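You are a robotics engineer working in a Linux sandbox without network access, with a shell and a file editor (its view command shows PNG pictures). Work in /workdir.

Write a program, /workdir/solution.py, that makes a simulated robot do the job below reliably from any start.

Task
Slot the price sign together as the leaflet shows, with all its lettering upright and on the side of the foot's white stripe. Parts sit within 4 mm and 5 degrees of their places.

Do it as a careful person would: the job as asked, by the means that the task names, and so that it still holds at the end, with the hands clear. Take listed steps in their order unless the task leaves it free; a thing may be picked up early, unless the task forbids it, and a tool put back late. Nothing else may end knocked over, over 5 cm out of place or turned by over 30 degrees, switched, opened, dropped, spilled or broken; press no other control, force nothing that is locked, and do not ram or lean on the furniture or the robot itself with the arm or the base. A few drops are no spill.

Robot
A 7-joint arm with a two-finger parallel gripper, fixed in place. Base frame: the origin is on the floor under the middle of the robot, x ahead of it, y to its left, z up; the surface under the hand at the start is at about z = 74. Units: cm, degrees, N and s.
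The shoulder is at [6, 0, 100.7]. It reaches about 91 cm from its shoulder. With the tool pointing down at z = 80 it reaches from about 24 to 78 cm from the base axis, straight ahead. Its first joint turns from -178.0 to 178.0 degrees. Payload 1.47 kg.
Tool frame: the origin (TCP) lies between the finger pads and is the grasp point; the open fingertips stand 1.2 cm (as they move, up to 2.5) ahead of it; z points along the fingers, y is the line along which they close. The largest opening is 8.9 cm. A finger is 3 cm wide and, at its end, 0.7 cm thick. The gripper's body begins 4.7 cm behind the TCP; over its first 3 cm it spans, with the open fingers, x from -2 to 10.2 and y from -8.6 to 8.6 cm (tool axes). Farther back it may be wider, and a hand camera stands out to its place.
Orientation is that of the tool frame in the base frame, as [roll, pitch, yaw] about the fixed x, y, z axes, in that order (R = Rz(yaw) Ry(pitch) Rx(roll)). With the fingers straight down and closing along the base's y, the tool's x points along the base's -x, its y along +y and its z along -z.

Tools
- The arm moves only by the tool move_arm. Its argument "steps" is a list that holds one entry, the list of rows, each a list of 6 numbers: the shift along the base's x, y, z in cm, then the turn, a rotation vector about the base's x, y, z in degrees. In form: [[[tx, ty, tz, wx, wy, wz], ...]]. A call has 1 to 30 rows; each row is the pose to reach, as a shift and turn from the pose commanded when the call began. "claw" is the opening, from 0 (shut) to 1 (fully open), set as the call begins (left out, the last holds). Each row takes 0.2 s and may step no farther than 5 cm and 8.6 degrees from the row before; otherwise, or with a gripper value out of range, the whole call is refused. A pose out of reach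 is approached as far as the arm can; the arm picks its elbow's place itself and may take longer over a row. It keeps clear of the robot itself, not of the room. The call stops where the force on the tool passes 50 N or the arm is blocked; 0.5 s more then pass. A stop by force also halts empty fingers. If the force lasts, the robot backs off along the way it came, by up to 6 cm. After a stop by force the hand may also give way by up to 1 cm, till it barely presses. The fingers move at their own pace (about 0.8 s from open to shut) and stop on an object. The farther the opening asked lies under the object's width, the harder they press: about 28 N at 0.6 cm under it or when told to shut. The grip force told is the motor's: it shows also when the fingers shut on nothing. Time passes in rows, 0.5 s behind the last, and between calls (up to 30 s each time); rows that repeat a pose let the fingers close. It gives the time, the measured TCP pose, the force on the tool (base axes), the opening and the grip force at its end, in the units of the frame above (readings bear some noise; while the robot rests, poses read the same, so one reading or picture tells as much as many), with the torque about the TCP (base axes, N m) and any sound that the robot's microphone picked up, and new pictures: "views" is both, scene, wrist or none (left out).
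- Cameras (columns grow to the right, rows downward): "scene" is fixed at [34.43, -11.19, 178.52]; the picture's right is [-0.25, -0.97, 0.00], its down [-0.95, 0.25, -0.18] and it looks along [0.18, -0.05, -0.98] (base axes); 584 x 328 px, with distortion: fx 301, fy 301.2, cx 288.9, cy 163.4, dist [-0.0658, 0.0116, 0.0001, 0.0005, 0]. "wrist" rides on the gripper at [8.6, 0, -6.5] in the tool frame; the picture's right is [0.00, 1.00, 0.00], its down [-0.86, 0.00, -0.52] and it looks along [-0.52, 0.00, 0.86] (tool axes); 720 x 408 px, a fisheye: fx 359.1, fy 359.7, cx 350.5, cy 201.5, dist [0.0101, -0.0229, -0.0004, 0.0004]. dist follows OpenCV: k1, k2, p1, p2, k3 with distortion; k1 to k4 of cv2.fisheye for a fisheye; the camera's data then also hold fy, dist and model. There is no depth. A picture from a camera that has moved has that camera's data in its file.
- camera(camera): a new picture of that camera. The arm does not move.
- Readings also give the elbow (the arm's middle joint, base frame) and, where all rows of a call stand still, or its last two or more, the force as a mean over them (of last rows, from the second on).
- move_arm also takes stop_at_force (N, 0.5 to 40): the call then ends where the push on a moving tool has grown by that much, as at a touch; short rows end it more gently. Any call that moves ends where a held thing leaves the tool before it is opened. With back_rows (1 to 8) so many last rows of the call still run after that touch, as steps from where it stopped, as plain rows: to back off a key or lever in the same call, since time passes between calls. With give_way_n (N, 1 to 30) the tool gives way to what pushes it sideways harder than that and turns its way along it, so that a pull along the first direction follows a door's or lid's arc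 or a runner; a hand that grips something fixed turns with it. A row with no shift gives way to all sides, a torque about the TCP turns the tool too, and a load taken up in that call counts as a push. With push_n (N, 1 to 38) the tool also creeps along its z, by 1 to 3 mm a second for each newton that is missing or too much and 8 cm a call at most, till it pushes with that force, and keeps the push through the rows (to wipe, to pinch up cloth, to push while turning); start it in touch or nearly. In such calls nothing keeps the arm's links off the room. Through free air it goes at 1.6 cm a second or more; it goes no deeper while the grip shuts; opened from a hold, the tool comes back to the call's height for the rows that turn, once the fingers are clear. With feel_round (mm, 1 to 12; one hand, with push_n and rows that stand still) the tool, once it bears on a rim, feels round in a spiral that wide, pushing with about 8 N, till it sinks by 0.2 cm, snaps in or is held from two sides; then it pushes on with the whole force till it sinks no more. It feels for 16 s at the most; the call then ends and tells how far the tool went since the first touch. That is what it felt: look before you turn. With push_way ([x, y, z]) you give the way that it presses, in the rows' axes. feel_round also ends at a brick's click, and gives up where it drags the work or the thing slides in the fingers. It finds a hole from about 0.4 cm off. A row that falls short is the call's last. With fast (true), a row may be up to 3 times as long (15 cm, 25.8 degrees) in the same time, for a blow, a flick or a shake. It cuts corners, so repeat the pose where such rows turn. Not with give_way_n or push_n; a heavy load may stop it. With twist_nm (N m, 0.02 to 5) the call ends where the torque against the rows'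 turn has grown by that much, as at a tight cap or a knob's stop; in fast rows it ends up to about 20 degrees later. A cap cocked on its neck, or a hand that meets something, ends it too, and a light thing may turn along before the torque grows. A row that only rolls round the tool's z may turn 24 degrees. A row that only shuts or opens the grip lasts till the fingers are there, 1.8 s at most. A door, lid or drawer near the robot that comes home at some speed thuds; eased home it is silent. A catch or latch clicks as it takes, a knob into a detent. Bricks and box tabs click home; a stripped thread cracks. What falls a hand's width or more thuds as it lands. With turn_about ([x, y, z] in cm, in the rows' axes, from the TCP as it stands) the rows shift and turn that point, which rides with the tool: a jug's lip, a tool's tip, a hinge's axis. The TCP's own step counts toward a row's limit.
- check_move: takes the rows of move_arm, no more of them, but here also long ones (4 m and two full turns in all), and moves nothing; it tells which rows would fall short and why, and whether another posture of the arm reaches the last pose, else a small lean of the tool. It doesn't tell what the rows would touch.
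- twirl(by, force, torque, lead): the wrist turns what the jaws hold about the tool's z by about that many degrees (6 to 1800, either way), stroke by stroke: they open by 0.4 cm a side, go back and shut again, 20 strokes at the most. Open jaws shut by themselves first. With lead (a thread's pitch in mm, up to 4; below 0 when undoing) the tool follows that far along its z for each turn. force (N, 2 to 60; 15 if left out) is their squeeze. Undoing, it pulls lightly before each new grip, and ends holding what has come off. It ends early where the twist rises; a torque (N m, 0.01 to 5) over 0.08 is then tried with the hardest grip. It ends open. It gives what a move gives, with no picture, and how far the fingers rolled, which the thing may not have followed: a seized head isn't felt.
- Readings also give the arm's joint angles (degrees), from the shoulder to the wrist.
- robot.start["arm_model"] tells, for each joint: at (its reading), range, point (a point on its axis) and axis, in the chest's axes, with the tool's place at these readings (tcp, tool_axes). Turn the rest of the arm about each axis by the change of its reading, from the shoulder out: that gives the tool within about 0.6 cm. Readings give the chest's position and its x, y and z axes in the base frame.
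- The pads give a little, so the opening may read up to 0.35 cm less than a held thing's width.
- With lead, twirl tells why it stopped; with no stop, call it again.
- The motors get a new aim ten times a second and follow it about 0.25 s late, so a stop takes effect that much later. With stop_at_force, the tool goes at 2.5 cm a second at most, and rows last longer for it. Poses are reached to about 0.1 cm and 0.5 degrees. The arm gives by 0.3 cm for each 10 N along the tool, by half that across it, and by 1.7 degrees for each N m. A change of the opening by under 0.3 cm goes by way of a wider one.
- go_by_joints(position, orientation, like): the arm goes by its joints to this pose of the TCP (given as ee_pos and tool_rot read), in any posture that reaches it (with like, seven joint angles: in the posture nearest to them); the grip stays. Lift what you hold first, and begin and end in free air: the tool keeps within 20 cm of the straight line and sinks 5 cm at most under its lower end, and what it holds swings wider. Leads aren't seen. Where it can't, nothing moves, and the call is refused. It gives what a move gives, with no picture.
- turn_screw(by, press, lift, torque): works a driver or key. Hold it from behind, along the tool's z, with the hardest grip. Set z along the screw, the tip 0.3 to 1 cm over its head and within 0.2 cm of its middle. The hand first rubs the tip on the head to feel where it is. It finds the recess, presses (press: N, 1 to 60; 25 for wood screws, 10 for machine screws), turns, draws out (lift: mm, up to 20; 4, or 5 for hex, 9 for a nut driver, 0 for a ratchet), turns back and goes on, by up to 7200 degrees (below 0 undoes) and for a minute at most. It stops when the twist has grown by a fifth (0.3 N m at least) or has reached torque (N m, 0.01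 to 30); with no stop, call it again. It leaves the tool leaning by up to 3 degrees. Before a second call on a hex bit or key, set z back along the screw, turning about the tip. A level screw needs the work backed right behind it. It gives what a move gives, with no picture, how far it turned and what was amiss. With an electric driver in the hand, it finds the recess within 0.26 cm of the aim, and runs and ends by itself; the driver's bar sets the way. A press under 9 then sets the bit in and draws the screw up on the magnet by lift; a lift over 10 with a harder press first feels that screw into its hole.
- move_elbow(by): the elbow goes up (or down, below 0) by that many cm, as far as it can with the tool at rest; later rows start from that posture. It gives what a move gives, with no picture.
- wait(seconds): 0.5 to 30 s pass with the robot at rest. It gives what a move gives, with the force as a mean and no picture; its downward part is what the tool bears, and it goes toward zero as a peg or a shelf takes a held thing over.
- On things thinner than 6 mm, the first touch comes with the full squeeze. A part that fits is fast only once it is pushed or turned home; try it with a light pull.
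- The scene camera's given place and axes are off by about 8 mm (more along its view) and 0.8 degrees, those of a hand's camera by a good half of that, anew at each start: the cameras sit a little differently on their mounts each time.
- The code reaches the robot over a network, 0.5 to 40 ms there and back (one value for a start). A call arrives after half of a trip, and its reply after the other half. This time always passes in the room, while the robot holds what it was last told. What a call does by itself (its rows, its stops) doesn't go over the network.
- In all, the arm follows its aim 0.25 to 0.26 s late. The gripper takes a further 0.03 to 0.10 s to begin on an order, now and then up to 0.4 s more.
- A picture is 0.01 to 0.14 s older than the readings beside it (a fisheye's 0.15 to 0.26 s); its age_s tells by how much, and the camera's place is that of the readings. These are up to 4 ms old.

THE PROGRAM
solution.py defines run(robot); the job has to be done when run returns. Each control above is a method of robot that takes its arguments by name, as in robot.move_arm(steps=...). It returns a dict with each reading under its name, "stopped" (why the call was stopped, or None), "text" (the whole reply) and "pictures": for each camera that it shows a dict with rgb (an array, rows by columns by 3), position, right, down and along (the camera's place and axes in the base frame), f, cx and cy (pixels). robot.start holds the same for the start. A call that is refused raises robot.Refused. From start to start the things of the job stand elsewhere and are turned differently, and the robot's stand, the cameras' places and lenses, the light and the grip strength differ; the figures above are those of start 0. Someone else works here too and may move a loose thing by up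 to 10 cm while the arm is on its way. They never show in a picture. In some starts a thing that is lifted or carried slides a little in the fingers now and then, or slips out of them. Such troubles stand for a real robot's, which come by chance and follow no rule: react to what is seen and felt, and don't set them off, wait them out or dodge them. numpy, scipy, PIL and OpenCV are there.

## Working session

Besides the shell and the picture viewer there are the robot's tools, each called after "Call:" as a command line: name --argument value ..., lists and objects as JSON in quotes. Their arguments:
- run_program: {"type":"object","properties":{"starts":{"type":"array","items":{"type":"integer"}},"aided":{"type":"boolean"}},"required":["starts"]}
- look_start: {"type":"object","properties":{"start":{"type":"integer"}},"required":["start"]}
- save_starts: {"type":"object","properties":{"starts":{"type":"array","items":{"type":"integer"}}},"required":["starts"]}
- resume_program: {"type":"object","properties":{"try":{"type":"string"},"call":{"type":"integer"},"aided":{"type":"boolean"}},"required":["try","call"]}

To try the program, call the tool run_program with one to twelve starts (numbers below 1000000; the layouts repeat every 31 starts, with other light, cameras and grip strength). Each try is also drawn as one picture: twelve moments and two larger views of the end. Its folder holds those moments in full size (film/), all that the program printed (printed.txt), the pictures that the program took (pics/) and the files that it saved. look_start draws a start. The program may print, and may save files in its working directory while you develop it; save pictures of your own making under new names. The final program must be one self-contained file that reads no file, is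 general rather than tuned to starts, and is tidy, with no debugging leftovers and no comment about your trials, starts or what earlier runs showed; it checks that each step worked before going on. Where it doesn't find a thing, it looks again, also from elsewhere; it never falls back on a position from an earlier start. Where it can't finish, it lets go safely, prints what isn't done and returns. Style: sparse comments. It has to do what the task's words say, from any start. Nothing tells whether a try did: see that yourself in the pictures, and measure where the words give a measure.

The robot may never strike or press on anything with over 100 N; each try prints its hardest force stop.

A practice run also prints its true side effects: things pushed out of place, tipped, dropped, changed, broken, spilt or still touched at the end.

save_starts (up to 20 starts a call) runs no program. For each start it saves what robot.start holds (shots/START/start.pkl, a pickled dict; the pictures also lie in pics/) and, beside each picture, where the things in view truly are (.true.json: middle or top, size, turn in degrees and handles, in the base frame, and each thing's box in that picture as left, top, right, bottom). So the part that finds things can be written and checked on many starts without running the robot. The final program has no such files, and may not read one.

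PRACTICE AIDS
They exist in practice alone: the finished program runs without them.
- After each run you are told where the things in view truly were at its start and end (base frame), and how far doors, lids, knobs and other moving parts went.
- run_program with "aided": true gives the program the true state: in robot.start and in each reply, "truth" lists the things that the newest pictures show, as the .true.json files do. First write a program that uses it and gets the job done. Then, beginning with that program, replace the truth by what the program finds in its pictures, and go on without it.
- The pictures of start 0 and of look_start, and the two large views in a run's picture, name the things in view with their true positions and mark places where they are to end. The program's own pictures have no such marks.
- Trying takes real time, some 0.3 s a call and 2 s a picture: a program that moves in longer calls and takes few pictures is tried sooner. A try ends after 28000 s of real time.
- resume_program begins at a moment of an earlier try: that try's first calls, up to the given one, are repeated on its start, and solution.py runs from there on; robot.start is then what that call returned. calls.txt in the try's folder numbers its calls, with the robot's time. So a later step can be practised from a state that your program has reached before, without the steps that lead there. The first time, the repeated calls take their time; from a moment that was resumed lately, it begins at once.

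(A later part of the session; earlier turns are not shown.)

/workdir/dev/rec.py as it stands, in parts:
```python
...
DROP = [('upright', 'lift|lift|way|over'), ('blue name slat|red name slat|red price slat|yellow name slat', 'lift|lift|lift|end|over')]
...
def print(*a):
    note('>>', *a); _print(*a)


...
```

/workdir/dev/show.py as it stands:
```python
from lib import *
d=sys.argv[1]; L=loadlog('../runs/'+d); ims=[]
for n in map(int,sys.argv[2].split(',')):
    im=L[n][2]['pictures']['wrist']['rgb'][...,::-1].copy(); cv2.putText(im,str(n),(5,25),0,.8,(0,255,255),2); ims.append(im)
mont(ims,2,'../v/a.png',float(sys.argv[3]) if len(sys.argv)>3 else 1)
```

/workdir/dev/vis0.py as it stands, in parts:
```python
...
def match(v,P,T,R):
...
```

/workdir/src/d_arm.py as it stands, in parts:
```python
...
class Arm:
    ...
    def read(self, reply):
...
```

```bash
cd /workdir && sed -n 335,400p runs/022_start19/trace.txt | cut -c1-220; ls runs/022_start19 runs/022_start19/film
```

```text
   #217 491.0 go_b [60.17, -9.64, 101.3] [179.9, -0.2, 76.5] [-19, 14, 10, 91, -2, 74, -84] F [0.4, 0.4, 0.3] w 0.79   
   #218 492.2 move [60.08, -9.53, 101.11] [179.8, -0.2, 76.4] [-19, 14, 10, 92, -2, 73, -84] F [-0.03, -0.18, -0.36] w 0.79 PIC  
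held yellow name slat [-0.02  0.    0.12] 153 0.99 0.82
sign [ 0.02  0.01 -0.    0.    0.   -0.03] 811 0.98 0.61
   #219 494.8 move [67.89, -11.47, 98.77] [179.8, -0.2, 76.4] [-17, 32, 10, 68, -5, 78, -84] F [0.4, -0.6, -0.3] w 0.79   
>> TEST DROP yellow name slat over
   #220 498.0 move [69.35, -12.84, 99.6] [-179.0, 2.9, 74.7] [-15, 40, 8, 55, -8, 86, -82] F [-0.04, -0.08, 0.12] w 0.02  the held thing left the tool; the commanded pose is now the  
   #221 499.3 move [69.35, -12.84, 99.6] [-179.0, 2.9, 74.7] [-15, 40, 8, 55, -8, 86, -82] F [0.15, -0.02, -0.17] w 2.0   
   #222 500.4 move [69.42, -12.79, 103.51] [-179.0, 2.9, 74.7] [-13, 43, 8, 42, -8, 95, -83] F [0.0, 0.1, -0.4] w 2.0   
   #223 504.1 go_b [57.66, -2.62, 102.1] [152.8, -0.5, 104.1] [-4, -9, 0, 127, 15, 37, -119] F [-0.2, 0.3, 0.6] w 2.0   
   #224 506.3 move [57.69, -2.55, 102.12] [152.9, -0.4, 104.2] [-4, -9, 0, 127, 15, 37, -119] F [0.06, 0.24, 0.03] w 8.86 PIC  
foot [68.87 -7.79 75.47] 76.4
inspect yellow name slat [-0.    0.01 -0.1   0.4  -0.19  0.01] 195 0.51 0.00
inspect yellow name slat [-0.    0.01 -0.1   0.4  -0.19  0.01] 195 0.51 0.00
inspect upright [-0.02  0.    0.01 -0.12  0.1  -1.5 ] 209 0.79 1.00
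inspect upright [-0.02  0.01  0.01 -0.01  0.22 -0.28] 187 0.93 1.00
inspect upright [-0.01 -0.01  0.   -0.26  0.06  0.71] 183 0.93 1.00
   #225 508.5 go_b [62.36, -2.64, 104.27] [160.4, -9.6, 83.2] [-6, 1, 0, 109, 11, 49, -92] F [-0.7, 0.0, 0.7] w 8.86   
   #226 509.6 move [62.33, -2.61, 104.29] [160.3, -9.5, 83.4] [-6, 1, 0, 109, 11, 49, -93] F [-0.15, 0.11, 0.1] w 8.86 PIC  
foot [68.87 -7.79 75.47] 76.4
inspect yellow name slat [-0.    0.   -0.1   0.28 -0.03 -0.04] 321 0.35 0.00
inspect yellow name slat [-0.    0.   -0.1   0.28 -0.03 -0.04] 321 0.35 0.00
   #227 512.7 go_b [60.61, -22.06, 101.49] [179.5, -62.9, 55.9] [-45, 25, 2, 92, 61, 83, -118] F [0.1, 0.7, -0.6] w 8.86   
   #228 513.9 move [60.6, -22.1, 101.5] [179.5, -62.9, 55.9] [-45, 25, 2, 92, 61, 83, -118] F [-0.09, -0.07, 0.05] w 8.86 PIC  
   #229 517.0 go_b [55.43, -14.83, 101.57] [-179.7, -63.1, 15.2] [-24, -11, -2, 139, 94, 36, -117] F [-0.9, 0.4, 0.7] w 8.86   
   #230 518.1 move [55.5, -14.89, 101.5] [-179.7, -63.0, 15.4] [-24, -11, -2, 138, 93, 36, -117] F [0.01, 0.13, -0.35] w 8.86 PIC  
   #231 522.0 go_b [66.34, -3.93, 105.14] [157.7, -6.8, 42.9] [5, 9, -6, 99, -13, 52, -35] F [-0.7, 0.5, 0.1] w 8.86   
   #232 523.1 move [66.39, -3.84, 105.12] [157.7, -6.8, 43.0] [6, 9, -6, 98, -13, 52, -35] F [0.16, -0.22, -0.27] w 8.86 PIC  
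   #233 524.6 go_b [70.23, -10.83, 106.65] [179.9, -10.8, 15.3] [-12, 29, 2, 64, 3, 77, -26] F [0.4, -0.3, 0.5] w 8.86   
   #234 525.8 move [70.23, -10.8, 106.65] [179.8, -10.8, 15.4] [-12, 29, 2, 64, 3, 77, -26] F [0.2, 0.14, -0.01] w 8.86 PIC  
inspect yellow name slat [-0.    0.02 -0.01 -0.43 -0.16  0.21] 714 0.39 0.04
inspect yellow name slat [-0.    0.02 -2.35 -0.38 -0.69  0.4 ] 650 0.25 0.00
MEND yellow name slat inf
>> Trouble: the yellow name slat is not in its place
   #235 529.9 go_b [55.93, 14.01, 108.05] [-179.8, -31.2, -0.1] [15, -13, 3, 124, -13, 40, 26] F [-0.3, 0.9, 0.1] w 8.86   
   #236 531.0 move [55.98, 13.99, 108.01] [-179.8, -31.1, -0.1] [15, -13, 3, 124, -13, 40, 26] F [0.13, -0.11, 0.07] w 8.86 PIC  
   #237 534.2 go_b [54.0, -33.89, 107.98] [-180.0, -31.2, 0.1] [-30, 3, -11, 104, 26, 51, -54] F [-1.3, -0.3, 0.3] w 8.86   
   #238 536.1 move [53.91, -34.0, 107.97] [-180.0, -31.2, 0.1] [-30, 3, -11, 104, 27, 51, -54] F [-0.2, 0.21, 0.01] w 8.86 PIC  
   #239 539.1 go_b [55.03, -27.36, 99.54] [-179.9, 0.1, -89.9] [-23, 17, -6, 90, 2, 72, 59] F [0.1, -0.1, 0.6] w 8.86   
   #240 540.2 move [54.96, -27.47, 99.44] [-179.9, 0.1, -89.8] [-24, 17, -6, 90, 2, 72, 59] F [0.09, 0.08, -0.15] w 8.86 PIC  
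   #241 543.5 go_b [47.0, 1.91, 99.54] [179.8, 0.0, 70.0] [4, -12, -1, 125, 0, 66, -67] F [-0.4, 0.2, 0.2] w 8.86   
   #242 544.6 move [47.02, 1.87, 99.54] [179.8, 0.0, 69.8] [4, -12, -1, 125, 0, 66, -66] F [-0.07, 0.17, -0.12] w 8.86 PIC  
survey [('foot', (array([68.92, -7.81, 75.47]), 76)), ('blue nam', (array([ 68.03, -11.45,  79.17]), 76)), ('blue pri', (array([70.73, -0.27, 79.17]), 76)), ('red name', (array([ 68.01, -11.45,  83.77]), 76)), ('red pric
mount [ 0.35  0.34 -0.62] [-0.28  0.39  0.37] 73.99948914121609
   #243 549.8 go_b [41.1, 18.35, 101.76] [179.9, -35.1, 30.3] [14, -40, 13, 156, 21, 29, -18] F [0.1, 0.0, -0.1] w 8.86   
   #244 550.9 move [41.11, 18.34, 101.76] [179.9, -35.0, 30.2] [14, -40, 13, 156, 21, 29, -18] F [-0.29, -0.09, -0.06] w 8.86 PIC  
   #245 553.2 go_b [59.99, -9.91, 102.08] [-179.7, -31.0, 0.1] [-7, -5, -4, 125, 12, 29, -20] F [-0.4, 0.3, 0.2] w 8.86   
   #246 555.1 move [59.92, -10.02, 101.98] [-179.7, -31.0, 0.0] [-7, -5, -4, 126, 12, 29, -21] F [0.0, 0.06, 0.15] w 8.86 PIC  
   #247 556.7 go_b [39.43, -37.89, 101.8] [-179.9, -34.9, -40.1] [-46, -14, -2, 138, 12, 22, -19] F [0.3, 0.6, -0.2] w 8.86   
   #248 557.9 move [39.44, -37.85, 101.79] [180.0, -34.9, -40.0] [-46, -14, -2, 138, 12, 22, -19] F [-0.22, 0.16, -0.06] w 8.86 PIC  
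   #249 560.6 go_b [38.0, -2.44, 104.97] [179.9, -20.0, -69.9] [2, -36, 5, 138, -16, 73, 80] F [0.3, 0.0, 0.4] w 8.86   
   #250 561.8 move [38.01, -2.48, 104.94] [179.8, -20.0, -69.8] [1, -36, 5, 138, -16, 73, 80] F [-0.14, -0.03, -0.29] w 8.86 PIC  
survey [('foot', (array([68.9 , -7.81, 75.47]), 76)), ('blue nam', (array([ 68.  , -11.46,  79.17]), 76)), ('blue pri', (array([70.7 , -0.28, 79.17]), 76)), ('red name', (array([ 67.99, -11.45,  83.77]), 76)), ('red pric
mount [ 0.35  0.34 -0.62] [-0.28  0.39  0.37] 73.99948914121609
   #251 566.0 go_b [56.04, 4.05, 114.05] [-180.0, -31.1, -89.7] [14, 11, 5, 78, -30, 100, 106] F [-0.5, 0.6, -0.3] w 8.86   
   #252 567.2 move [56.03, 4.05, 114.04] [180.0, -31.1, -90.0] [14, 11, 5, 77, -30, 100, 107] F [-0.29, -0.15, -0.06] w 8.86 PIC  
   #253 570.8 go_b [47.18, -44.3, 104.47] [-179.9, -25.0, -20.3] [-50, 8, 0, 101, 16, 49, -39] F [0.1, 0.0, 0.4] w 8.86   
   #254 572.0 move [47.23, -44.27, 104.49] [-180.0, -25.0, -20.2] [-50, 8, 0, 101, 16, 49, -39] F [-0.02, -0.05, 0.0] w 8.86 PIC  
   #255 574.3 go_b [48.1, 24.8, 104.47] [-179.8, -25.1, 40.0] [27, -15, 1, 129, 7, 42, -15] F [-0.4, -0.7, 0.0] w 8.86   
   #256 575.5 move [48.15, 24.74, 104.45] [-179.9, -25.0, 39.9] [27, -15, 1, 129, 7, 42, -15] F [-0.21, -0.21, 0.12] w 8.86 PIC  
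survey [('foot', (array([68.92, -7.8 , 75.47]), 76)), ('blue nam', (array([ 68.02, -11.44,  79.17]), 76)), ('blue pri', (array([70.72, -0.26, 79.17]), 76)), ('red name', (array([ 68.01, -11.44,  83.77]), 76)), ('red pric
mount [ 0.35  0.34 -0.62] [-0.28  0.39  0.37] 73.99948914121609
>> Trouble: the yellow name slat is not to be found
   #257 578.9 go_b [56.01, 13.96, 107.95] [179.9, -30.8, 0.0] [14, -13, 3, 123, -13, 40, 26] F [0.1, 0.0, 0.6] w 8.86   
   #258 580.1 move [55.93, 14.04, 107.96] [179.8, -30.9, 0.1] [14, -13, 3, 123, -13, 40, 26] F [0.24, 0.19, 0.04] w 8.86 PIC  
   #259 583.2 go_b [54.04, -33.92, 108.01] [180.0, -30.9, 0.0] [-29, 3, -12, 103, 26, 51, -54] F [0.2, -1.0, 0.5] w 8.86   
runs/022_start19:
calls.txt
film
film.png
log.pkl
pics
printed.txt
solution.py
trace.txt

runs/022_start19/film:
00_0s.png
01_50s.png
02_99s.png
03_126s.png
04_159s.png
05_222s.png
06_281s.png
07_388s.png
08_479s.png
09_598s.png
10_824s.png
11_877s.png
```

View /workdir/runs/022_start19/film.png

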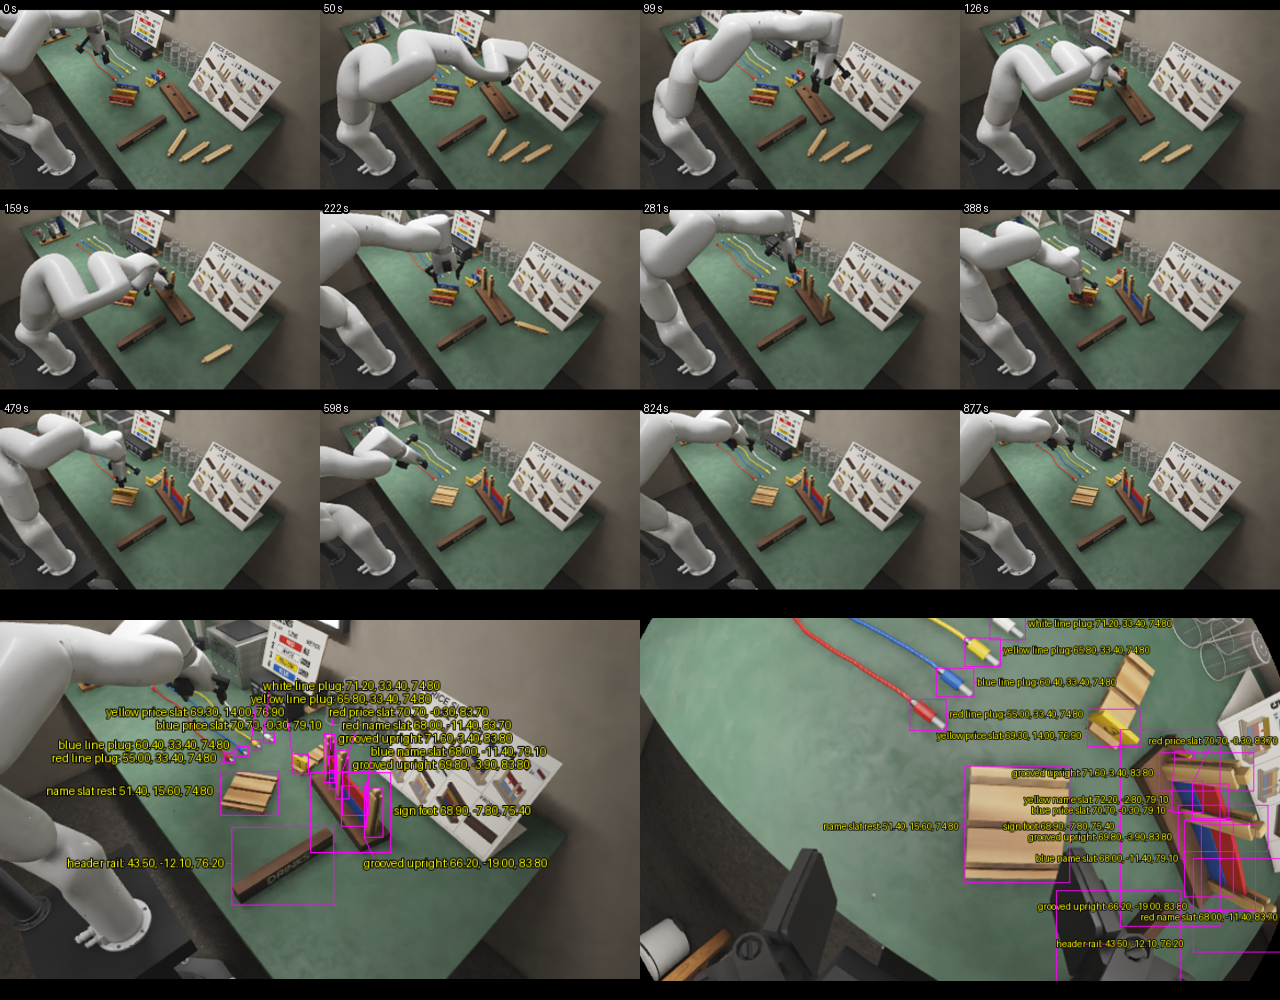

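```bash
cd /workdir && cat > dev/slips.py <<'EOF'
import glob,re,sys
for f in sorted(glob.glob('runs/0*/trace.txt')):
    L=open(f).read().split('\n'); last=None; t0=None; n=0
    for i,l in enumerate(L):
        if l.startswith('plan '): last=' '.join(l.split()[1:4]); n=0; t0=None
        m=re.match(r'\s+#(\d+) ([\d.]+) (\w+) (\[.*?\])',l)
        if l.startswith('held') and t0 is None: t0=tl; n=0
        if m: tl=float(m[2]); n+=1
        if m and 'left the tool' in l and not any('TEST DROP' in x for x in L[max(0,i-2):i]):
            print(f[5:-10], 'OUT ',last, 'calls after grip',n, 'dt',None if t0 is None else round(tl-t0,1), m[3], m[4])
        if l.startswith('SLID'): print(f[5:-10],'slid',last,n,l)
EOF
python3 dev/slips.py | cut -c1-150; ls runs | wc -l
```

```text
013_start1 slid upright 0.62 [ 4 SLID 0.3025934337517639 0.9102780518719317
013_start1 slid upright 0.71 [ 5 SLID 0.1851749700560245 0.24465617853516133
013_start1 slid upright 2.45 [ 5 SLID 0.27113632534626037 0.9996374571900558
013_start17 slid upright 1.01 [ 4 SLID 0.1801839363738303 0.11185335011017751
013_start17 slid upright 0.85 [ 4 SLID 0.17583702514883845 0.5522651243079405
013_start17 slid upright 1.43 [ 8 SLID 0.22077842023566344 0.5135071811377774
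013_start17 slid blue name slat 79 SLID 0.5655674907532252 0.6876066435254141
013_start17 slid blue price slat 4 SLID 0.034420398327798356 0.8011073127472612
013_start17 slid red price slat 4 SLID 0.092745735708143 1.796121605140841
013_start17 slid yellow price slat 4 SLID 0.24651720954347056 1.4227388244181494
013_start17 slid header 0.46 [-0. 16 SLID 0.28844550488971543 0.03505169397058743
013_start17 slid header 0.46 [-0. 65 SLID 0.4025627479868865 0.02628309620358984
013_start17 slid header 0.46 [-0. 90 SLID 0.37442595067496737 0.17158560242888954
013_start17 slid header 0.46 [-0. 111 SLID 0.9352436382512735 0.23790455661382034
013_start17 OUT  header 0.46 [-0. calls after grip 138 dt 497.9 go_b [59.9, -2.76, 108.08]
013_start2 slid upright 0.94 [ 5 SLID 0.20812952041461266 0.12146297900352478
013_start2 slid upright 1.05 [ 8 SLID 0.14713369262387416 1.359175578263161
013_start2 slid upright 3.03 [ 5 SLID 0.22514461937578453 1.2889127566434897
013_start2 slid blue name slat 12 SLID 0.12062693494849923 0.3609662254695331
013_start2 slid blue price slat 4 SLID 0.16909299107623302 0.18519116680129966
013_start2 slid blue price slat 10 SLID 0.06229592873394241 0.8923050110600643
013_start2 slid blue price slat 26 SLID 0.021964439997700973 0.9237689581560257
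013_start2 slid blue price slat 30 SLID 0.050755426811134714 0.9528476329391198
013_start2 slid blue price slat 48 SLID 0.07009777170598842 1.9471563335019044
013_start2 slid blue price slat 53 SLID 0.04150838268024868 1.6740995396686185
013_start2 slid blue price slat 57 SLID 0.05688288690470887 1.6974405181462058
013_start2 slid blue price slat 73 SLID 0.06787176075087281 1.769110071880065
013_start2 slid blue price slat 89 SLID 0.03232808631158345 1.9729148697408019
013_start2 slid blue price slat 97 SLID 0.07005414374986124 2.0072584381887504
013_start2 slid blue price slat 117 SLID 0.09341925409537968 1.809396706662485
013_start2 slid blue price slat 123 SLID 0.05047503066473559 0.9206055022673684
013_start2 slid blue price slat 146 SLID 0.016287335333342742 1.02433644014301
013_start2 slid blue price slat 150 SLID 0.047673724745260805 2.2219466323407664
013_start2 slid blue price slat 155 SLID 0.04255680900219418 1.2049835641870394
013_start2 slid blue price slat 159 SLID 0.03631380983211052 2.0272832817325193
013_start2 slid blue price slat 163 SLID 0.01883041615640136 1.0104615320644441
013_start8 slid upright 0.64 [ 4 SLID 0.284049579896686 0.20662751415067357
013_start8 slid upright 1.95 [ 7 SLID 0.30075259942533544 0.6285230191739993
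013_start8 slid upright 1.34 [ 6 SLID 0.31952425614625585 0.6537176171550656
013_start8 slid blue price slat 4 SLID 0.05798098642997928 0.7956886311228838
013_start8 slid red name slat 4 SLID 0.2265601898014163 0.20227964179765454
013_start8 slid red price slat 6 SLID 0.236732948475631 1.4400701036291776
013_start8 slid red price slat 4 SLID 0.06353004462403838 2.1947407423617475
013_start8 slid yellow price slat 4 SLID 0.06266946441699024 0.7395560818614914
013_start8 OUT  header 0.19 [-0. calls after grip 11 dt 27.6 go_b [55.13, -27.72, 100.63]
014_start0 slid upright 1.05 [ 4 SLID (np.float64(0.4340098119296778), np.float64(3.4114373379621568))
014_start0 slid upright 1.06 [ 5 SLID (np.float64(0.29737144841428237), np.float64(1.1173672723860546))
014_start0 slid upright 0.97 [ 6 SLID (np.float64(0.3726504056940145), np.float64(1.7727174616726329))
014_start0 slid red price slat 4 SLID (np.float64(0.3572234489856129), np.float64(10.477394045126852))
014_start0 slid yellow name slat 4 SLID (np.float64(0.08358192401418865), np.float64(1.1473056407846096))
014_start0 slid header 0.33 [-0. 4 SLID (np.float64(0.14065874402509967), np.float64(0.15715283704696598))
014_start10 OUT  upright 1.17 [ calls after grip 2 dt 3.0 move [57.16, -51.22, 97.8]
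014_start10 OUT  upright 0.96 [ calls after grip 3 dt 3.7 go_b [49.23, -56.95, 98.94]
014_start10 slid upright 0.9 [ 16 SLID (np.float64(0.3493061312119652), np.float64(0.8779036324655473))
014_start10 slid red name slat 4 SLID (np.float64(0.7312508458322677), np.float64(0.8924219844582769))
014_start10 slid red price slat 4 SLID (np.float64(0.6756077864483577), np.float64(5.237651195312471))
014_start10 slid yellow name slat 4 SLID (np.float64(0.40121075234257525), np.float64(0.12250799430566514))
014_start10 slid yellow name slat 20 SLID (np.float64(0.4812597602576881), np.float64(0.486063059012959))
014_start11 slid upright 0.38 [ 7 SLID (np.float64(0.562839501635528), np.float64(1.8928206861633075))
014_start11 OUT  upright 0.67 [ calls after grip 3 dt 3.9 go_b [63.45, -34.07, 99.65]
014_start11 slid blue name slat 4 SLID (np.float64(0.14769479597928095), np.float64(0.1727400843503033))
014_start11 slid blue price slat 4 SLID (np.float64(0.16606867289110572), np.float64(0.8203629267751916))
014_start11 slid red name slat 4 SLID (np.float64(0.11654434649029413), np.float64(0.13417096137662565))
014_start11 slid red name slat 72 SLID (np.float64(0.2828545143708586), np.float64(0.23795789203736037))
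014_start11 slid red price slat 5 SLID (np.float64(0.15755221559115598), np.float64(1.023450604583648))
014_start11 slid yellow name slat 4 SLID (np.float64(0.13320121634090998), np.float64(0.19148651061180502))
014_start11 slid yellow price slat 4 SLID (np.float64(0.6210035992911297), np.float64(3.981487554208341))
014_start11 OUT  header 0.62 [-0. calls after grip 3 dt 3.6 go_b [44.02, 5.24, 100.05]
014_start11 slid header 0.59 [-0. 4 SLID (np.float64(0.09299385680367793), np.float64(0.1312332929368771))
014_start12 slid upright 1.53 [ 7 SLID (np.float64(0.441879862764224), np.float64(3.924613513459117))
014_start12 slid upright 1.22 [ 5 SLID (np.float64(0.23412963274359203), np.float64(0.12592406227022196))
014_start12 slid upright 0.81 [ 6 SLID (np.float64(0.27983832578715434), np.float64(0.5236745585965582))
014_start12 slid blue name slat 4 SLID (np.float64(0.4902947718114824), np.float64(0.536243265186971))
014_start12 slid blue price slat 4 SLID (np.float64(0.08088379383647604), np.float64(1.201857270009227))
014_start12 slid red name slat 4 SLID (np.float64(0.16467522782144017), np.float64(0.20649938585764338))
014_start12 slid red price slat 4 SLID (np.float64(0.4954790349242645), np.float64(7.488732078770688))
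014_start12 slid yellow name slat 4 SLID (np.float64(0.1474131915396465), np.float64(0.30149255797112245))
014_start12 slid header 0.69 [-0. 4 SLID (np.float64(0.08999800072342425), np.float64(0.2171235838573066))
014_start12 slid header 0.69 [-0. 16 SLID (np.float64(0.8553943044693596), np.float64(3.4401413859484453))
014_start12 slid header 0.69 [-0. 25 SLID (np.float64(0.1883755356719333), np.float64(4.26301951739214))
014_start12 slid header 0.69 [-0. 48 SLID (np.float64(0.26867173807847333), np.float64(0.13509285351555123))
014_start12 slid header 0.69 [-0. 57 SLID (np.float64(0.3999268502243892), np.float64(0.14859160407391334))
014_start13 slid upright 1.37 [ 8 SLID (np.float64(0.3736544277072607), np.float64(2.2895062006769646))
014_start13 OUT  upright 1.38 [ calls after grip 2 dt 3.5 move [48.58, -52.23, 98.85]
014_start13 OUT  upright 1.38 [ calls after grip 3 dt 4.1 move [48.58, -52.23, 98.84]
014_start13 slid upright 1.07 [ 4 SLID (np.float64(3.551303986108161), np.float64(16.896578242548514))
014_start13 slid upright 1.07 [ 15 SLID (np.float64(2.3916907307645463), np.float64(13.70776394910637))
014_start13 slid upright 1.07 [ 26 SLID (np.float64(0.32375299405720215), np.float64(7.314593928002231))
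014_start13 slid upright 1.07 [ 37 SLID (np.float64(0.10849495730008918), np.float64(1.3942558283708504))
014_start13 slid upright 1.07 [ 42 SLID (np.float64(0.4281650176438816), np.float64(4.959058908189716))
014_start13 slid upright 1.07 [ 52 SLID (np.float64(0.5109055861875019), np.float64(4.246181885996448))
014_start13 slid upright 1.07 [ 57 SLID (np.float64(0.6752710772815455), np.float64(4.218729234742628))
014_start13 slid upright 1.07 [ 68 SLID (np.float64(0.5745478450977348), np.float64(8.791564377526585))
014_start14 slid upright 0.82 [ 8 SLID (np.float64(0.19419147432470446), np.float64(0.8735204399670566))
014_start14 slid upright 0.54 [ 6 SLID (np.float64(0.17413895623449718), np.float64(0.2775125465570307))
014_start14 slid blue price slat 4 SLID (np.float64(0.3006265453923503), np.float64(1.90534312875378))
014_start14 slid red name slat 4 SLID (np.float64(0.17829098729488746), np.float64(0.26785071103899905))
014_start14 slid yellow name slat 4 SLID (np.float64(0.1737728827513896), np.float64(0.15143342876143748))
014_start14 slid header 0.78 [-0. 5 SLID (np.float64(0.13660904971218316), np.float64(0.05417883649605352))
014_start3 OUT  upright 1.16 [ calls after grip 2 dt 3.2 move [48.05, -41.04, 98.47]
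014_start3 slid yellow price slat 4 SLID (np.float64(0.32736148271582083), np.float64(0.9812199746983208))
014_start4 slid upright 1.1 [ 6 SLID (np.float64(0.16005665169704025), np.float64(0.3988070567124056))
014_start4 slid upright 1.05 [ 4 SLID (np.float64(0.20076822356146945), np.float64(0.6270592306702412))
014_start4 slid red price slat 4 SLID (np.float64(0.30886510165487785), np.float64(1.4843002434430796))
014_start5 slid upright 1.08 [ 8 SLID (np.float64(0.09004243559208923), np.float64(4.27900350006598))
014_start5 slid upright 1.22 [ 6 SLID (np.float64(0.25212377735751124), np.float64(4.82805938139251))
014_start5 slid blue name slat 4 SLID (np.float64(0.4196699626890271), np.float64(2.6439543431459205))
014_start5 slid red price slat 4 SLID (np.float64(0.4325298832335735), np.float64(13.258836545772745))
014_start5 slid yellow price slat 4 SLID (np.float64(0.1838390268619009), np.float64(6.592076523291338))
014_start6 slid upright 0.78 [ 9 SLID (np.float64(0.13605697410669362), np.float64(0.8830142586394567))
014_start6 slid upright 1.31 [ 7 SLID (np.float64(0.2797205431329423), np.float64(0.6621326937761237))
014_start6 slid upright 0.78 [ 4 SLID (np.float64(0.1397431963844047), np.float64(0.46883448275782735))
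014_start6 slid blue price slat 4 SLID (np.float64(0.6111258178603588), np.float64(0.26451695788604945))
014_start6 slid red name slat 4 SLID (np.float64(0.5409806475707121), np.float64(0.5938565434593414))
014_start6 slid header 0.26 [ 4 SLID (np.float64(0.5769834984340492), np.float64(0.39039632745935815))
014_start7 slid upright 0.64 [ 8 SLID (np.float64(0.13654720097285897), np.float64(0.2813461573211246))
014_start7 slid upright 1.02 [ 16 SLID (np.float64(0.1345641657919537), np.float64(0.39242550734808507))
014_start7 slid upright 0.6 [ 6 SLID (np.float64(0.15125711648155876), np.float64(0.36473487782265346))
014_start7 slid blue price slat 4 SLID (np.float64(0.19679942315216029), np.float64(5.579020209013115))
014_start9 OUT  upright 1.27 [ calls after grip 3 dt 3.7 go_b [51.45, -44.79, 98.87]
014_start9 slid upright 1.15 [ 4 SLID (np.float64(0.3014226558280466), np.float64(1.8912538539581223))
014_start9 OUT  upright 1.17 [ calls after grip 2 dt 3.4 move [53.64, -53.63, 98.95]
014_start9 OUT  upright 1.17 [ calls after grip 3 dt 4.0 move [53.63, -53.64, 98.94]
014_start9 slid upright 0.81 [ 79 SLID (np.float64(1.262974619908503), np.float64(0.8165890023698443))
014_start9 slid upright 0.81 [ 94 SLID (np.float64(2.1985809623532235), np.float64(17.034526704860525))
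015_start10 slid upright 1.16 [ 4 SLID (np.float64(0.8492384319780407), np.float64(0.2801029033736019))
015_start10 slid upright 1.16 [ 11 SLID (np.float64(0.5523328145221126), np.float64(2.6209938035226656))
015_start10 slid upright 1.0 [ 22 SLID (np.float64(0.42941868912867837), np.float64(0.8521313942977059))
015_start13 slid upright 1.24 [ 13 SLID (np.float64(0.500249773390836), np.float64(3.4155046938174984))
015_start13 slid upright 1.24 [ 7 SLID (np.float64(0.19965282311083019), np.float64(0.3415948773402628))
015_start3 slid upright 0.82 [ 4 SLID (np.float64(0.4119393156933265), np.float64(1.1991608985829563))
015_start3 OUT  upright 1.18 [ calls after grip 24 dt 54.0 go_b [58.53, -20.72, 107.47]
015_start8 slid upright 1.86 [ 6 SLID (np.float64(0.20392269425395035), np.float64(0.2523638084088499))
015_start8 slid upright 0.92 [ 4 SLID (np.float64(0.5630599285639496), np.float64(5.2731899498400985))
015_start8 slid upright 0.92 [ 15 SLID (np.float64(0.24011187318226535), np.float64(2.1567086707765926))
015_start8 OUT  upright 0.92 [ calls after grip 120 dt 474.7 go_b [59.74, -17.63, 105.31]
015_start9 slid upright 1.29 [ 24 SLID (np.float64(1.2253275261960845), np.float64(8.513448202556598))
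015_start9 slid upright 1.29 [ 36 SLID (np.float64(0.5620439229892951), np.float64(0.04408737604047967))
015_start9 slid upright 1.29 [ 41 SLID (np.float64(0.6495364352227956), np.float64(4.977349197930484))
016_start1 slid upright 0.73 [ 4 SLID [0.2  0.   0.19]
016_start1 slid upright 0.71 [ 5 SLID [0.14 0.   0.26]
016_start1 slid upright 0.8 [ 4 SLID [-0.    0.    0.14]
016_start16 slid upright 1.74 [ 6 SLID [0.25 0.   0.11]
016_start17 OUT  upright 1.41 [ calls after grip 2 dt 3.2 move [56.72, -47.51, 98.35]
016_start17 OUT  blue name slat calls after grip 2 dt 2.1 move [49.53, -1.44, 81.62]
016_start18 OUT  upright 0.7 [ calls after grip 3 dt 3.7 go_b [52.66, -44.79, 99.4]
016_start18 slid upright 0.48 [ 6 SLID [ 0.   -0.    0.21]
016_start18 slid upright 0.75 [ 5 SLID [-0.   -0.    0.12]
016_start18 slid upright 1.99 [ 4 SLID [-0.   -0.    0.12]
016_start19 OUT  upright 0.89 [ calls after grip 3 dt 5.4 go_b [65.29, -26.17, 108.2]
016_start19 slid upright 1.03 [-0. 4 SLID [-0.17 -0.    0.12]
016_start2 slid upright 4.2 [ 4 SLID [-0.    0.    0.11]
016_start20 slid blue name slat 4 SLID [0.   0.   0.23]
016_start21 slid upright 1.3 [ 5 SLID [-0.11  0.    0.25]
016_start21 slid blue name slat 4 SLID [0.   0.   0.26]
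016_start22 OUT  upright 0.67 [ calls after grip 2 dt 3.3 move [53.81, -38.21, 98.75]
016_start22 OUT  red name slat calls after grip 2 dt 3.0 move [41.39, 1.48, 100.29]
016_start23 OUT  upright 0.54 [ calls after grip 2 dt 3.2 move [58.93, -36.59, 98.56]
016_start8 slid upright 1.84 [ 6 SLID [-0.    0.    0.26]
020_start1 slid blue name slat 4 SLID [0.  0.  0.2]
020_start19 slid upright 1.0 [ 9 SLID [0.   0.   0.28]
020_start19 OUT  upright 1.08 [ calls after grip 5 dt 7.7 go_b [68.83, -27.85, 119.11]
020_start2 slid upright 4.54 [ 4 SLID [-0.    0.    0.13]
020_start22 OUT  red name slat calls after grip 2 dt 2.9 move [41.45, 1.68, 99.08]
020_start26 slid upright 1.85 [ 4 SLID [-0.   -0.    0.11]
020_start28 slid upright 1.74 [ 9 SLID [ 0.   -0.   -0.11]
020_start28 slid upright 1.33 [ 4 SLID [ 0.   -0.   -0.15]
020_start28 slid blue name slat 4 SLID [ 0.    0.   -0.22]
021_start11 slid upright 0.64 [ 7 SLID [ 0.   -0.    0.13]
021_start11 slid upright 0.35 [ 6 SLID [-0.   -0.    0.12]
021_start11 slid red name slat 4 SLID [-0.   -0.    0.23]
021_start22 OUT  upright 0.39 [ calls after grip 2 dt 3.5 move [64.72, -46.75, 98.74]
021_start22 OUT  upright 0.39 [ calls after grip 3 dt 4.2 move [64.72, -46.75, 98.74]
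021_start22 OUT  red name slat calls after grip 2 dt 4.4 move [30.86, 5.58, 95.41]
021_start3 slid upright 1.26 [ 4 SLID [-0.   -0.    0.12]
021_start3 slid upright 1.08 [ 5 SLID [-0.   0.   0.1]
021_start3 slid blue name slat 4 SLID [0.   0.   0.67]
021_start5 slid blue name slat 4 SLID [0.   0.   0.22]
021_start5 slid red price slat 4 SLID [-0. -0.  1.]
021_start5 OUT  red price slat calls after grip 5 dt 8.0 move [53.88, -19.79, 99.81]
021_start5 slid yellow price slat 4 SLID [-0.   -0.    0.25]
021_start6 slid upright 0.94 [ 5 SLID [ 0.   -0.    0.11]
021_start6 slid upright 1.25 [ 6 SLID [ 0.   -0.    0.13]
021_start6 slid upright 0.86 [ 4 SLID [-0.   -0.    0.12]
021_start7 slid upright 0.57 [ 5 SLID [-0.    0.    0.12]
021_start9 slid upright 1.15 [ 6 SLID [-0.1   0.    0.22]
021_start9 slid red name slat 4 SLID [-0.   0.   0.2]
022_start15 slid upright 1.68 [ 4 SLID [-0.    0.    0.12]
022_start16 slid upright 1.83 [ 4 SLID [ 0.19 -0.    0.13]
022_start16 slid upright 1.3 [ 4 SLID [ 0.21 -0.    0.18]
022_start19 slid upright 1.41 [-0. 4 SLID [ 0.   -0.    0.11]
022_start22 OUT  upright 0.78 [ calls after grip 6 dt 9.3 move [63.41, -7.61, 89.21]
022_start22 OUT  upright 0.51 [ calls after grip 3 dt 4.0 go_b [56.29, -45.4, 99.37]
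022_start4 slid blue name slat 4 SLID [-0.    0.    0.21]
022_start8 slid upright 1.77 [ 4 SLID [0.   0.   0.16]
022_start8 OUT  upright 0.89 [-0. calls after grip 3 dt 3.9 go_b [61.74, -36.51, 98.92]
85
```

```bash
cd /workdir/dev && python3 show.py 022_start19 228,230,232,234,236,238 0.9
```

```text
(no output)
```

View /workdir/v/a.png

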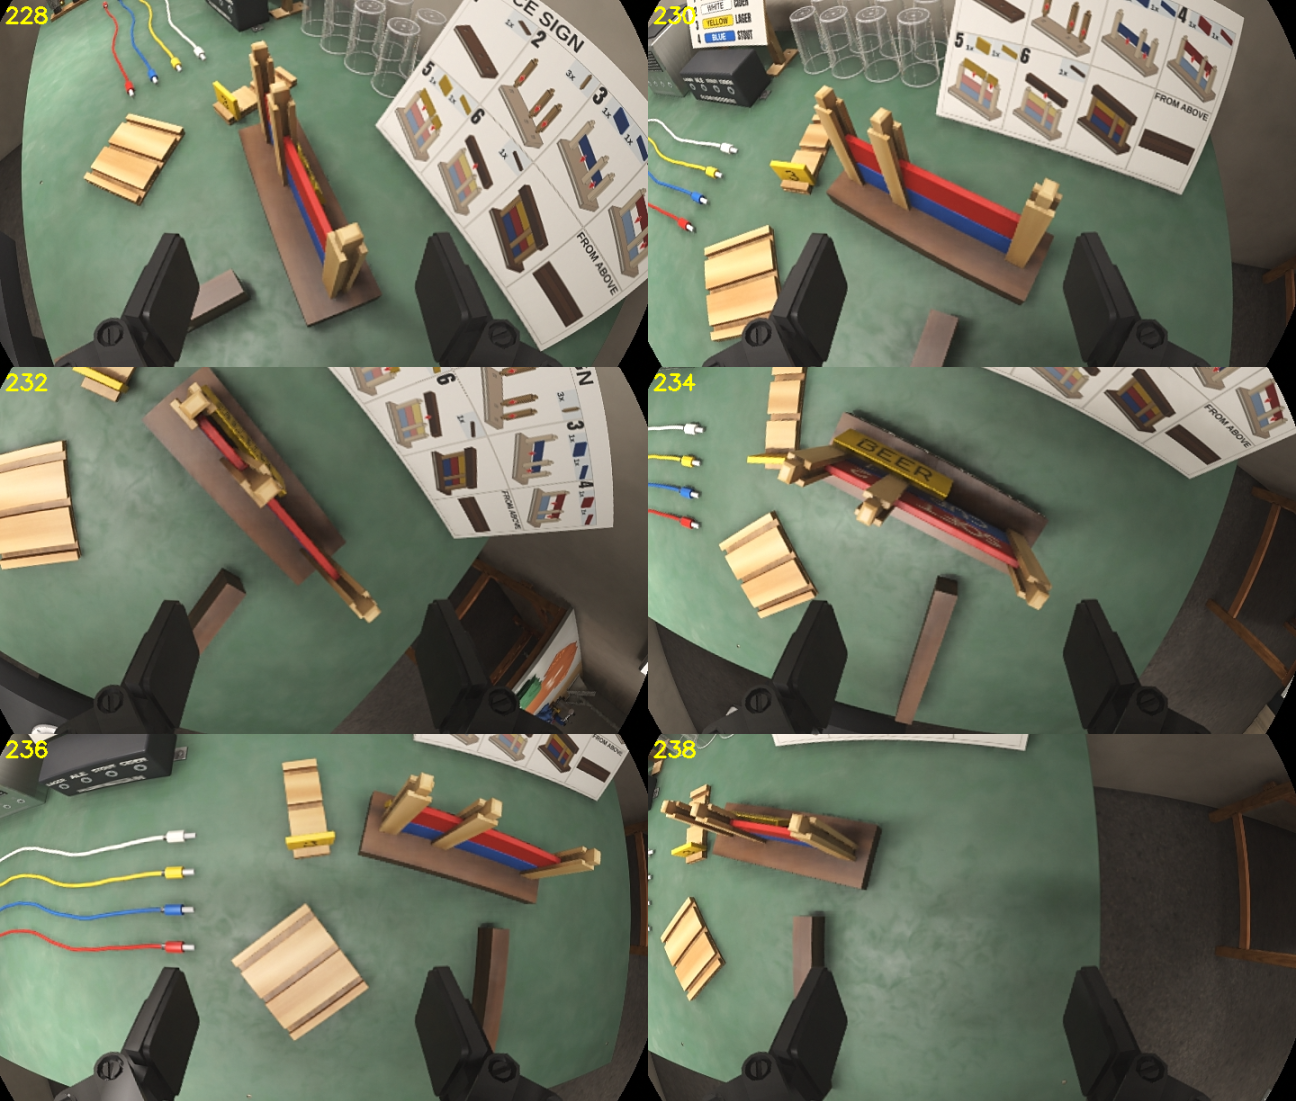

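```bash
cd /workdir && grep -n 'left the tool' runs/022_start22/trace.txt | head -3 | cut -c1-100; awk 'NR>=28 && NR<=100' runs/022_start22/trace.txt | grep -v '^mount\|^survey' | cut -c1-170
```

```text
34:   #28 94.2 move [63.41, -7.61, 89.21] [179.9, 45.1, 104.0] [0, 23, 6, 107, -58, 59, -61] F [-0.0
35:>> Trouble: the arm was stopped: stopped in row 7: the held thing left the tool; the commanded po
69:   #55 160.3 go_b [56.29, -45.4, 99.37] [179.2, -44.5, 4.4] [-56, 23, 7, 94, 48, 44, -85] F [4.2,
>> test drops [{'name': np.str_('upright'), 'where': np.str_('way'), 'skip': 2, 'last': None}, {'name': np.str_('red price slat'), 'where': np.str_('end'), 'skip': 0, 'la
   #23 85.9 move [53.71, -38.33, 78.4] [-179.9, -45.0, 24.0] [-87, 48, 44, 106, 26, 29, -103] F [-0.6, -0.5, -0.4] w 2.4   
   #24 87.9 move [53.72, -38.19, 98.97] [-179.8, -44.9, 23.9] [-93, 26, 50, 101, 29, 50, -89] F [0.1, 0.8, -1.4] w 2.4   
   #25 89.6 go_b [58.83, -19.81, 105.49] [177.7, -1.0, 70.4] [-45, 17, 30, 83, -7, 79, -85] F [0.4, -0.8, -0.6] w 2.4   
   #26 90.8 go_b [60.53, -14.59, 106.77] [178.6, 22.9, 85.6] [-22, 15, 19, 85, -28, 80, -84] F [-0.5, 0.4, -1.8] w 2.4   
   #27 91.9 go_b [63.21, -7.74, 105.61] [-179.6, 44.7, 104.3] [0, 12, 9, 96, -49, 73, -79] F [-1.1, 0.6, -0.3] w 2.4   
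   #28 94.2 move [63.41, -7.61, 89.21] [179.9, 45.1, 104.0] [0, 23, 6, 107, -58, 59, -61] F [-0.02, -0.1, -0.67] w 0.02 PIC stopped in row 7: the held thing left the tool
>> Trouble: the arm was stopped: stopped in row 7: the held thing left the tool; the commanded pose is now the measured one
   #29 95.1 move [63.41, -7.61, 89.21] [179.9, 45.1, 104.0] [0, 23, 6, 107, -58, 59, -61] F [-0.06, 0.43, 0.2] w 0.02   
   #30 96.3 move [63.3, -7.57, 99.15] [179.6, 45.2, 103.6] [0, 15, 8, 102, -52, 67, -71] F [0.3, -0.3, 1.0] w 8.89   
   #31 98.9 go_b [55.95, 14.01, 108.0] [179.9, -30.9, 0.0] [13, -13, 5, 123, -12, 40, 25] F [0.8, 0.8, 0.8] w 8.89   
   #32 100.0 move [55.96, 13.99, 107.98] [179.9, -30.9, 0.1] [13, -13, 5, 123, -12, 40, 25] F [-0.03, -0.09, 0.06] w 8.89 PIC  
   #33 102.5 go_b [53.91, -34.03, 107.99] [179.9, -30.9, -0.1] [-28, 3, -13, 103, 26, 51, -54] F [0.1, 0.6, 0.3] w 8.89   
   #34 103.7 move [53.99, -34.0, 108.0] [179.9, -30.9, -0.1] [-28, 3, -13, 103, 26, 51, -54] F [-0.05, 0.34, 0.09] w 8.89 PIC  
   #35 106.7 go_b [54.97, -27.36, 99.48] [-179.9, 0.2, -90.0] [-23, 16, -7, 90, 2, 72, 59] F [-0.7, -0.2, -0.1] w 8.89   
   #36 107.8 move [54.98, -27.37, 99.5] [-179.9, 0.2, -90.0] [-23, 16, -7, 90, 2, 72, 59] F [-0.23, -0.01, 0.0] w 8.89 PIC  
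   #37 111.0 go_b [47.06, 1.93, 99.49] [179.8, 0.1, 69.9] [4, -12, -2, 125, 0, 66, -66] F [-0.2, -0.1, 0.9] w 8.89   
   #38 112.1 move [47.03, 1.91, 99.48] [179.8, 0.1, 69.8] [4, -12, -2, 125, 0, 66, -66] F [-0.04, -0.06, 0.13] w 8.89 PIC  
trace of upright [ 70.   -13.6   74.47]
   #39 119.5 go_b [67.98, -22.65, 97.26] [179.8, 0.8, -101.1] [-14, 42, -10, 55, 8, 82, 77] F [0.6, -0.4, 0.2] w 8.89   
   #40 120.6 move [68.3, -22.76, 96.95] [179.9, 0.8, -101.0] [-14, 43, -10, 54, 8, 83, 77] F [0.15, 0.17, 0.22] w 8.89 PIC  
   #41 123.7 go_b [60.96, -15.81, 97.28] [180.0, 0.9, -166.1] [21, 25, -47, 91, 20, 71, 137] F [-0.1, -0.2, -0.1] w 8.89   
   #42 124.8 move [60.97, -15.84, 96.96] [180.0, 0.8, -166.0] [21, 26, -47, 91, 20, 71, 136] F [0.06, 0.12, 0.15] w 8.89 PIC  
   #43 128.3 go_b [64.2, -9.73, 98.55] [177.2, 2.4, -29.5] [4, 27, -18, 77, 6, 79, 16] F [0.2, -0.8, -0.1] w 8.89   
   #44 131.4 go_b [67.72, -4.59, 97.28] [-179.9, 0.9, 104.0] [-13, 30, 13, 75, -8, 75, -103] F [0.0, -0.1, -0.8] w 8.89   
   #45 132.5 move [67.75, -4.58, 97.0] [-179.9, 0.9, 103.9] [-13, 30, 13, 75, -8, 74, -103] F [-0.06, -0.06, 0.04] w 8.89 PIC  
   #46 134.8 go_b [74.27, -12.5, 98.37] [-179.8, -11.0, 14.0] [-13, 39, 2, 61, 3, 69, -26] F [-0.1, -0.2, -0.4] w 8.89   
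   #47 135.9 move [74.27, -12.5, 98.37] [-179.8, -11.0, 14.1] [-13, 39, 2, 61, 3, 69, -26] F [-0.06, 0.23, -0.33] w 8.89 PIC  
any way upright [ 70.52 -12.28  75.37] [ 0.01 -1.   -0.03] 0.54 lying 0.67 3
plan upright 0.51 [ 0.   -0.71  0.71] [-0.    1.89 -0.7 ] [0. 0. 0.] 4.8000000000000025 [ -62.15   46.32   16.1    94.88   65.62   26.38 -112.01]
   #48 148.4 go_b [55.47, -46.76, 97.79] [179.9, -45.0, 1.6] [-57, 24, 8, 95, 50, 41, -86] F [0.2, 1.4, 0.2] w 8.89   
   #49 150.9 move [55.23, -46.84, 84.87] [179.9, -45.0, 1.2] [-59, 36, 12, 97, 61, 31, -102] F [0.07, -0.1, -0.06] w 4.82 PIC  
hover [-0.1  -0.04 -0.  ] 0.24529062082377762
   #50 152.9 move [55.21, -46.84, 80.98] [-180.0, -45.0, 1.1] [-60, 40, 13, 96, 64, 29, -107] F [0.6, 0.3, -0.4] w 4.82   
   #51 155.0 move [55.05, -46.73, 76.9] [180.0, -45.1, 1.1] [-61, 45, 15, 95, 67, 26, -113] F [-0.2, 0.6, 0.2] w 4.82   
   #52 156.3 move [55.05, -46.74, 76.92] [180.0, -45.1, 1.1] [-61, 45, 15, 95, 67, 26, -113] F [-0.07, -0.16, 0.27] w 2.39 PIC  
held upright [0.05 0.05 0.03] 86 0.99 1.00
   #53 157.4 move [55.13, -46.83, 78.45] [179.9, -45.0, 1.1] [-61, 44, 14, 96, 65, 27, -110] F [0.2, 0.1, -1.0] w 2.39   
   #54 159.3 move [55.34, -46.85, 98.93] [-179.9, -44.9, 1.0] [-57, 24, 7, 94, 49, 43, -84] F [0.3, 0.3, -0.5] w 0.05   ['heard: thud']
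   #55 160.3 go_b [56.29, -45.4, 99.37] [179.2, -44.5, 4.4] [-56, 23, 7, 94, 48, 44, -85] F [4.2, 3.4, 0.9] w 0.0  the held thing left the tool; the commanded pose is now
>> Trouble: the arm was stopped: the held thing left the tool; the commanded pose is now the measured one
   #56 161.2 move [55.76, -46.1, 99.1] [179.2, -44.1, 3.3] [-56, 23, 7, 94, 48, 43, -84] F [0.43, 0.14, -0.39] w 0.0   
   #57 164.2 go_b [55.94, 14.01, 108.01] [179.9, -31.2, 0.2] [14, -13, 3, 124, -13, 40, 26] F [-0.4, 0.7, 0.0] w 0.0   
   #58 166.1 move [55.99, 13.92, 108.07] [179.9, -31.2, 0.2] [14, -13, 3, 124, -13, 40, 26] F [0.03, -0.07, 0.24] w 8.9 PIC  
   #59 169.2 go_b [54.06, -33.9, 108.05] [179.8, -30.8, 0.2] [-29, 3, -12, 103, 26, 51, -54] F [0.8, 0.0, -0.4] w 8.9   
   #60 170.3 move [54.05, -33.9, 108.04] [179.8, -30.8, 0.2] [-29, 3, -12, 103, 26, 51, -54] F [0.24, -0.28, -0.25] w 8.9 PIC  
   #61 174.2 go_b [54.94, -27.47, 99.55] [179.9, -0.2, -90.1] [-21, 17, -9, 90, 2, 72, 59] F [-0.2, -1.0, 0.8] w 8.9   
   #62 175.3 move [54.95, -27.46, 99.54] [179.9, -0.2, -90.1] [-21, 17, -9, 90, 2, 72, 59] F [0.12, -0.26, 0.2] w 8.9 PIC  
   #63 178.6 go_b [47.03, 1.87, 99.53] [179.8, 0.1, 70.3] [4, -12, -1, 125, 0, 66, -67] F [0.4, 0.3, 0.4] w 8.9   
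   #64 179.7 move [47.03, 1.87, 99.51] [179.8, 0.1, 70.2] [4, -12, -2, 125, 0, 66, -67] F [-0.25, -0.25, -0.06] w 8.9 PIC  
trace of upright [ 61.2  -50.    74.47]
   #65 185.9 go_b [51.11, -57.84, 99.71] [-157.9, -6.6, -91.6] [-53, 41, -3, 59, 19, 62, 27] F [1.1, 0.9, 0.1] w 8.9   
   #66 187.1 move [51.11, -57.85, 99.66] [-157.9, -6.7, -91.6] [-53, 41, -3, 59, 19, 61, 27] F [-0.32, -0.17, 0.23] w 8.9 PIC  
   #67 191.7 go_b [51.93, -47.54, 97.19] [179.9, 1.0, 165.7] [-23, 47, -44, 56, 31, 85, 134] F [0.0, -0.4, -1.0] w 8.9   
   #68 192.8 move [52.16, -47.73, 96.94] [179.9, 1.0, 165.8] [-24, 48, -43, 55, 32, 85, 134] F [-0.18, -0.49, 0.05] w 8.9 PIC  
   #69 194.6 go_b [53.47, -39.77, 99.54] [-168.3, -30.4, -158.0] [-9, 40, -31, 64, -11, 85, 120] F [0.4, 0.5, 0.7] w 8.9   
   #70 196.1 go_b [65.93, -31.36, 97.73] [179.9, -63.1, -104.2] [1, 46, -17, 68, -52, 77, 109] F [-0.2, -0.8, 0.1] w 8.9   
   #71 197.2 move [65.94, -31.32, 97.78] [-179.7, -63.0, -104.5] [1, 45, -17, 68, -52, 77, 109] F [0.27, 0.19, 0.16] w 8.9 PIC  
any way upright [ 56.54 -50.59  75.12] [-0.01  1.    0.  ] 0.82 lying 0.82 2
plan upright 2.43 [ 0.   -0.82  0.57] [-0.    1.97 -0.7 ] [0. 0. 0.] 4.8000000000000025 [-51.31  57.81   2.86  72.16  41.79  27.37 -70.95]
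   #72 204.5 go_b [62.09, -35.57, 100.26] [156.8, -32.5, -73.8] [-11, 40, -13, 62, -30, 79, 64] F [0.3, 0.2, -0.6] w 8.9   
   #73 206.0 go_b [60.87, -38.95, 99.45] [167.6, -12.0, -52.8] [-22, 37, -12, 63, -8, 72, 24] F [0.6, -1.1, 0.0] w 8.9   
   #74 208.3 go_b [58.3, -55.44, 97.72] [-179.9, -35.1, -13.1] [-49, 41, -3, 67, 32, 46, -55] F [1.3, 0.0, 0.1] w 8.9   
   #75 210.0 move [58.4, -55.52, 85.01] [-179.9, -35.1, -13.1] [-50, 49, 1, 73, 37, 33, -64] F [0.23, -0.24, -0.38] w 4.89 PIC  
hover [-0.05 -0.01  0.  ] 0.031002730410805746
   #76 212.0 move [58.29, -55.41, 80.95] [-179.9, -35.1, -13.1] [-51, 53, 2, 73, 39, 29, -67] F [0.2, 0.7, 0.4] w 4.89   
   #77 214.1 move [58.25, -55.36, 76.84] [-179.9, -35.2, -13.1] [-52, 57, 4, 72, 40, 26, -70] F [0.6, 0.4, -0.6] w 4.89   
   #78 215.5 move [58.23, -55.42, 76.9] [-180.0, -35.2, -13.1] [-52, 57, 4, 72, 40, 26, -70] F [-0.35, -0.21, 0.39] w 2.42 PIC  
held upright [-0.01  0.04  0.01] 89 1.00 1.00
```

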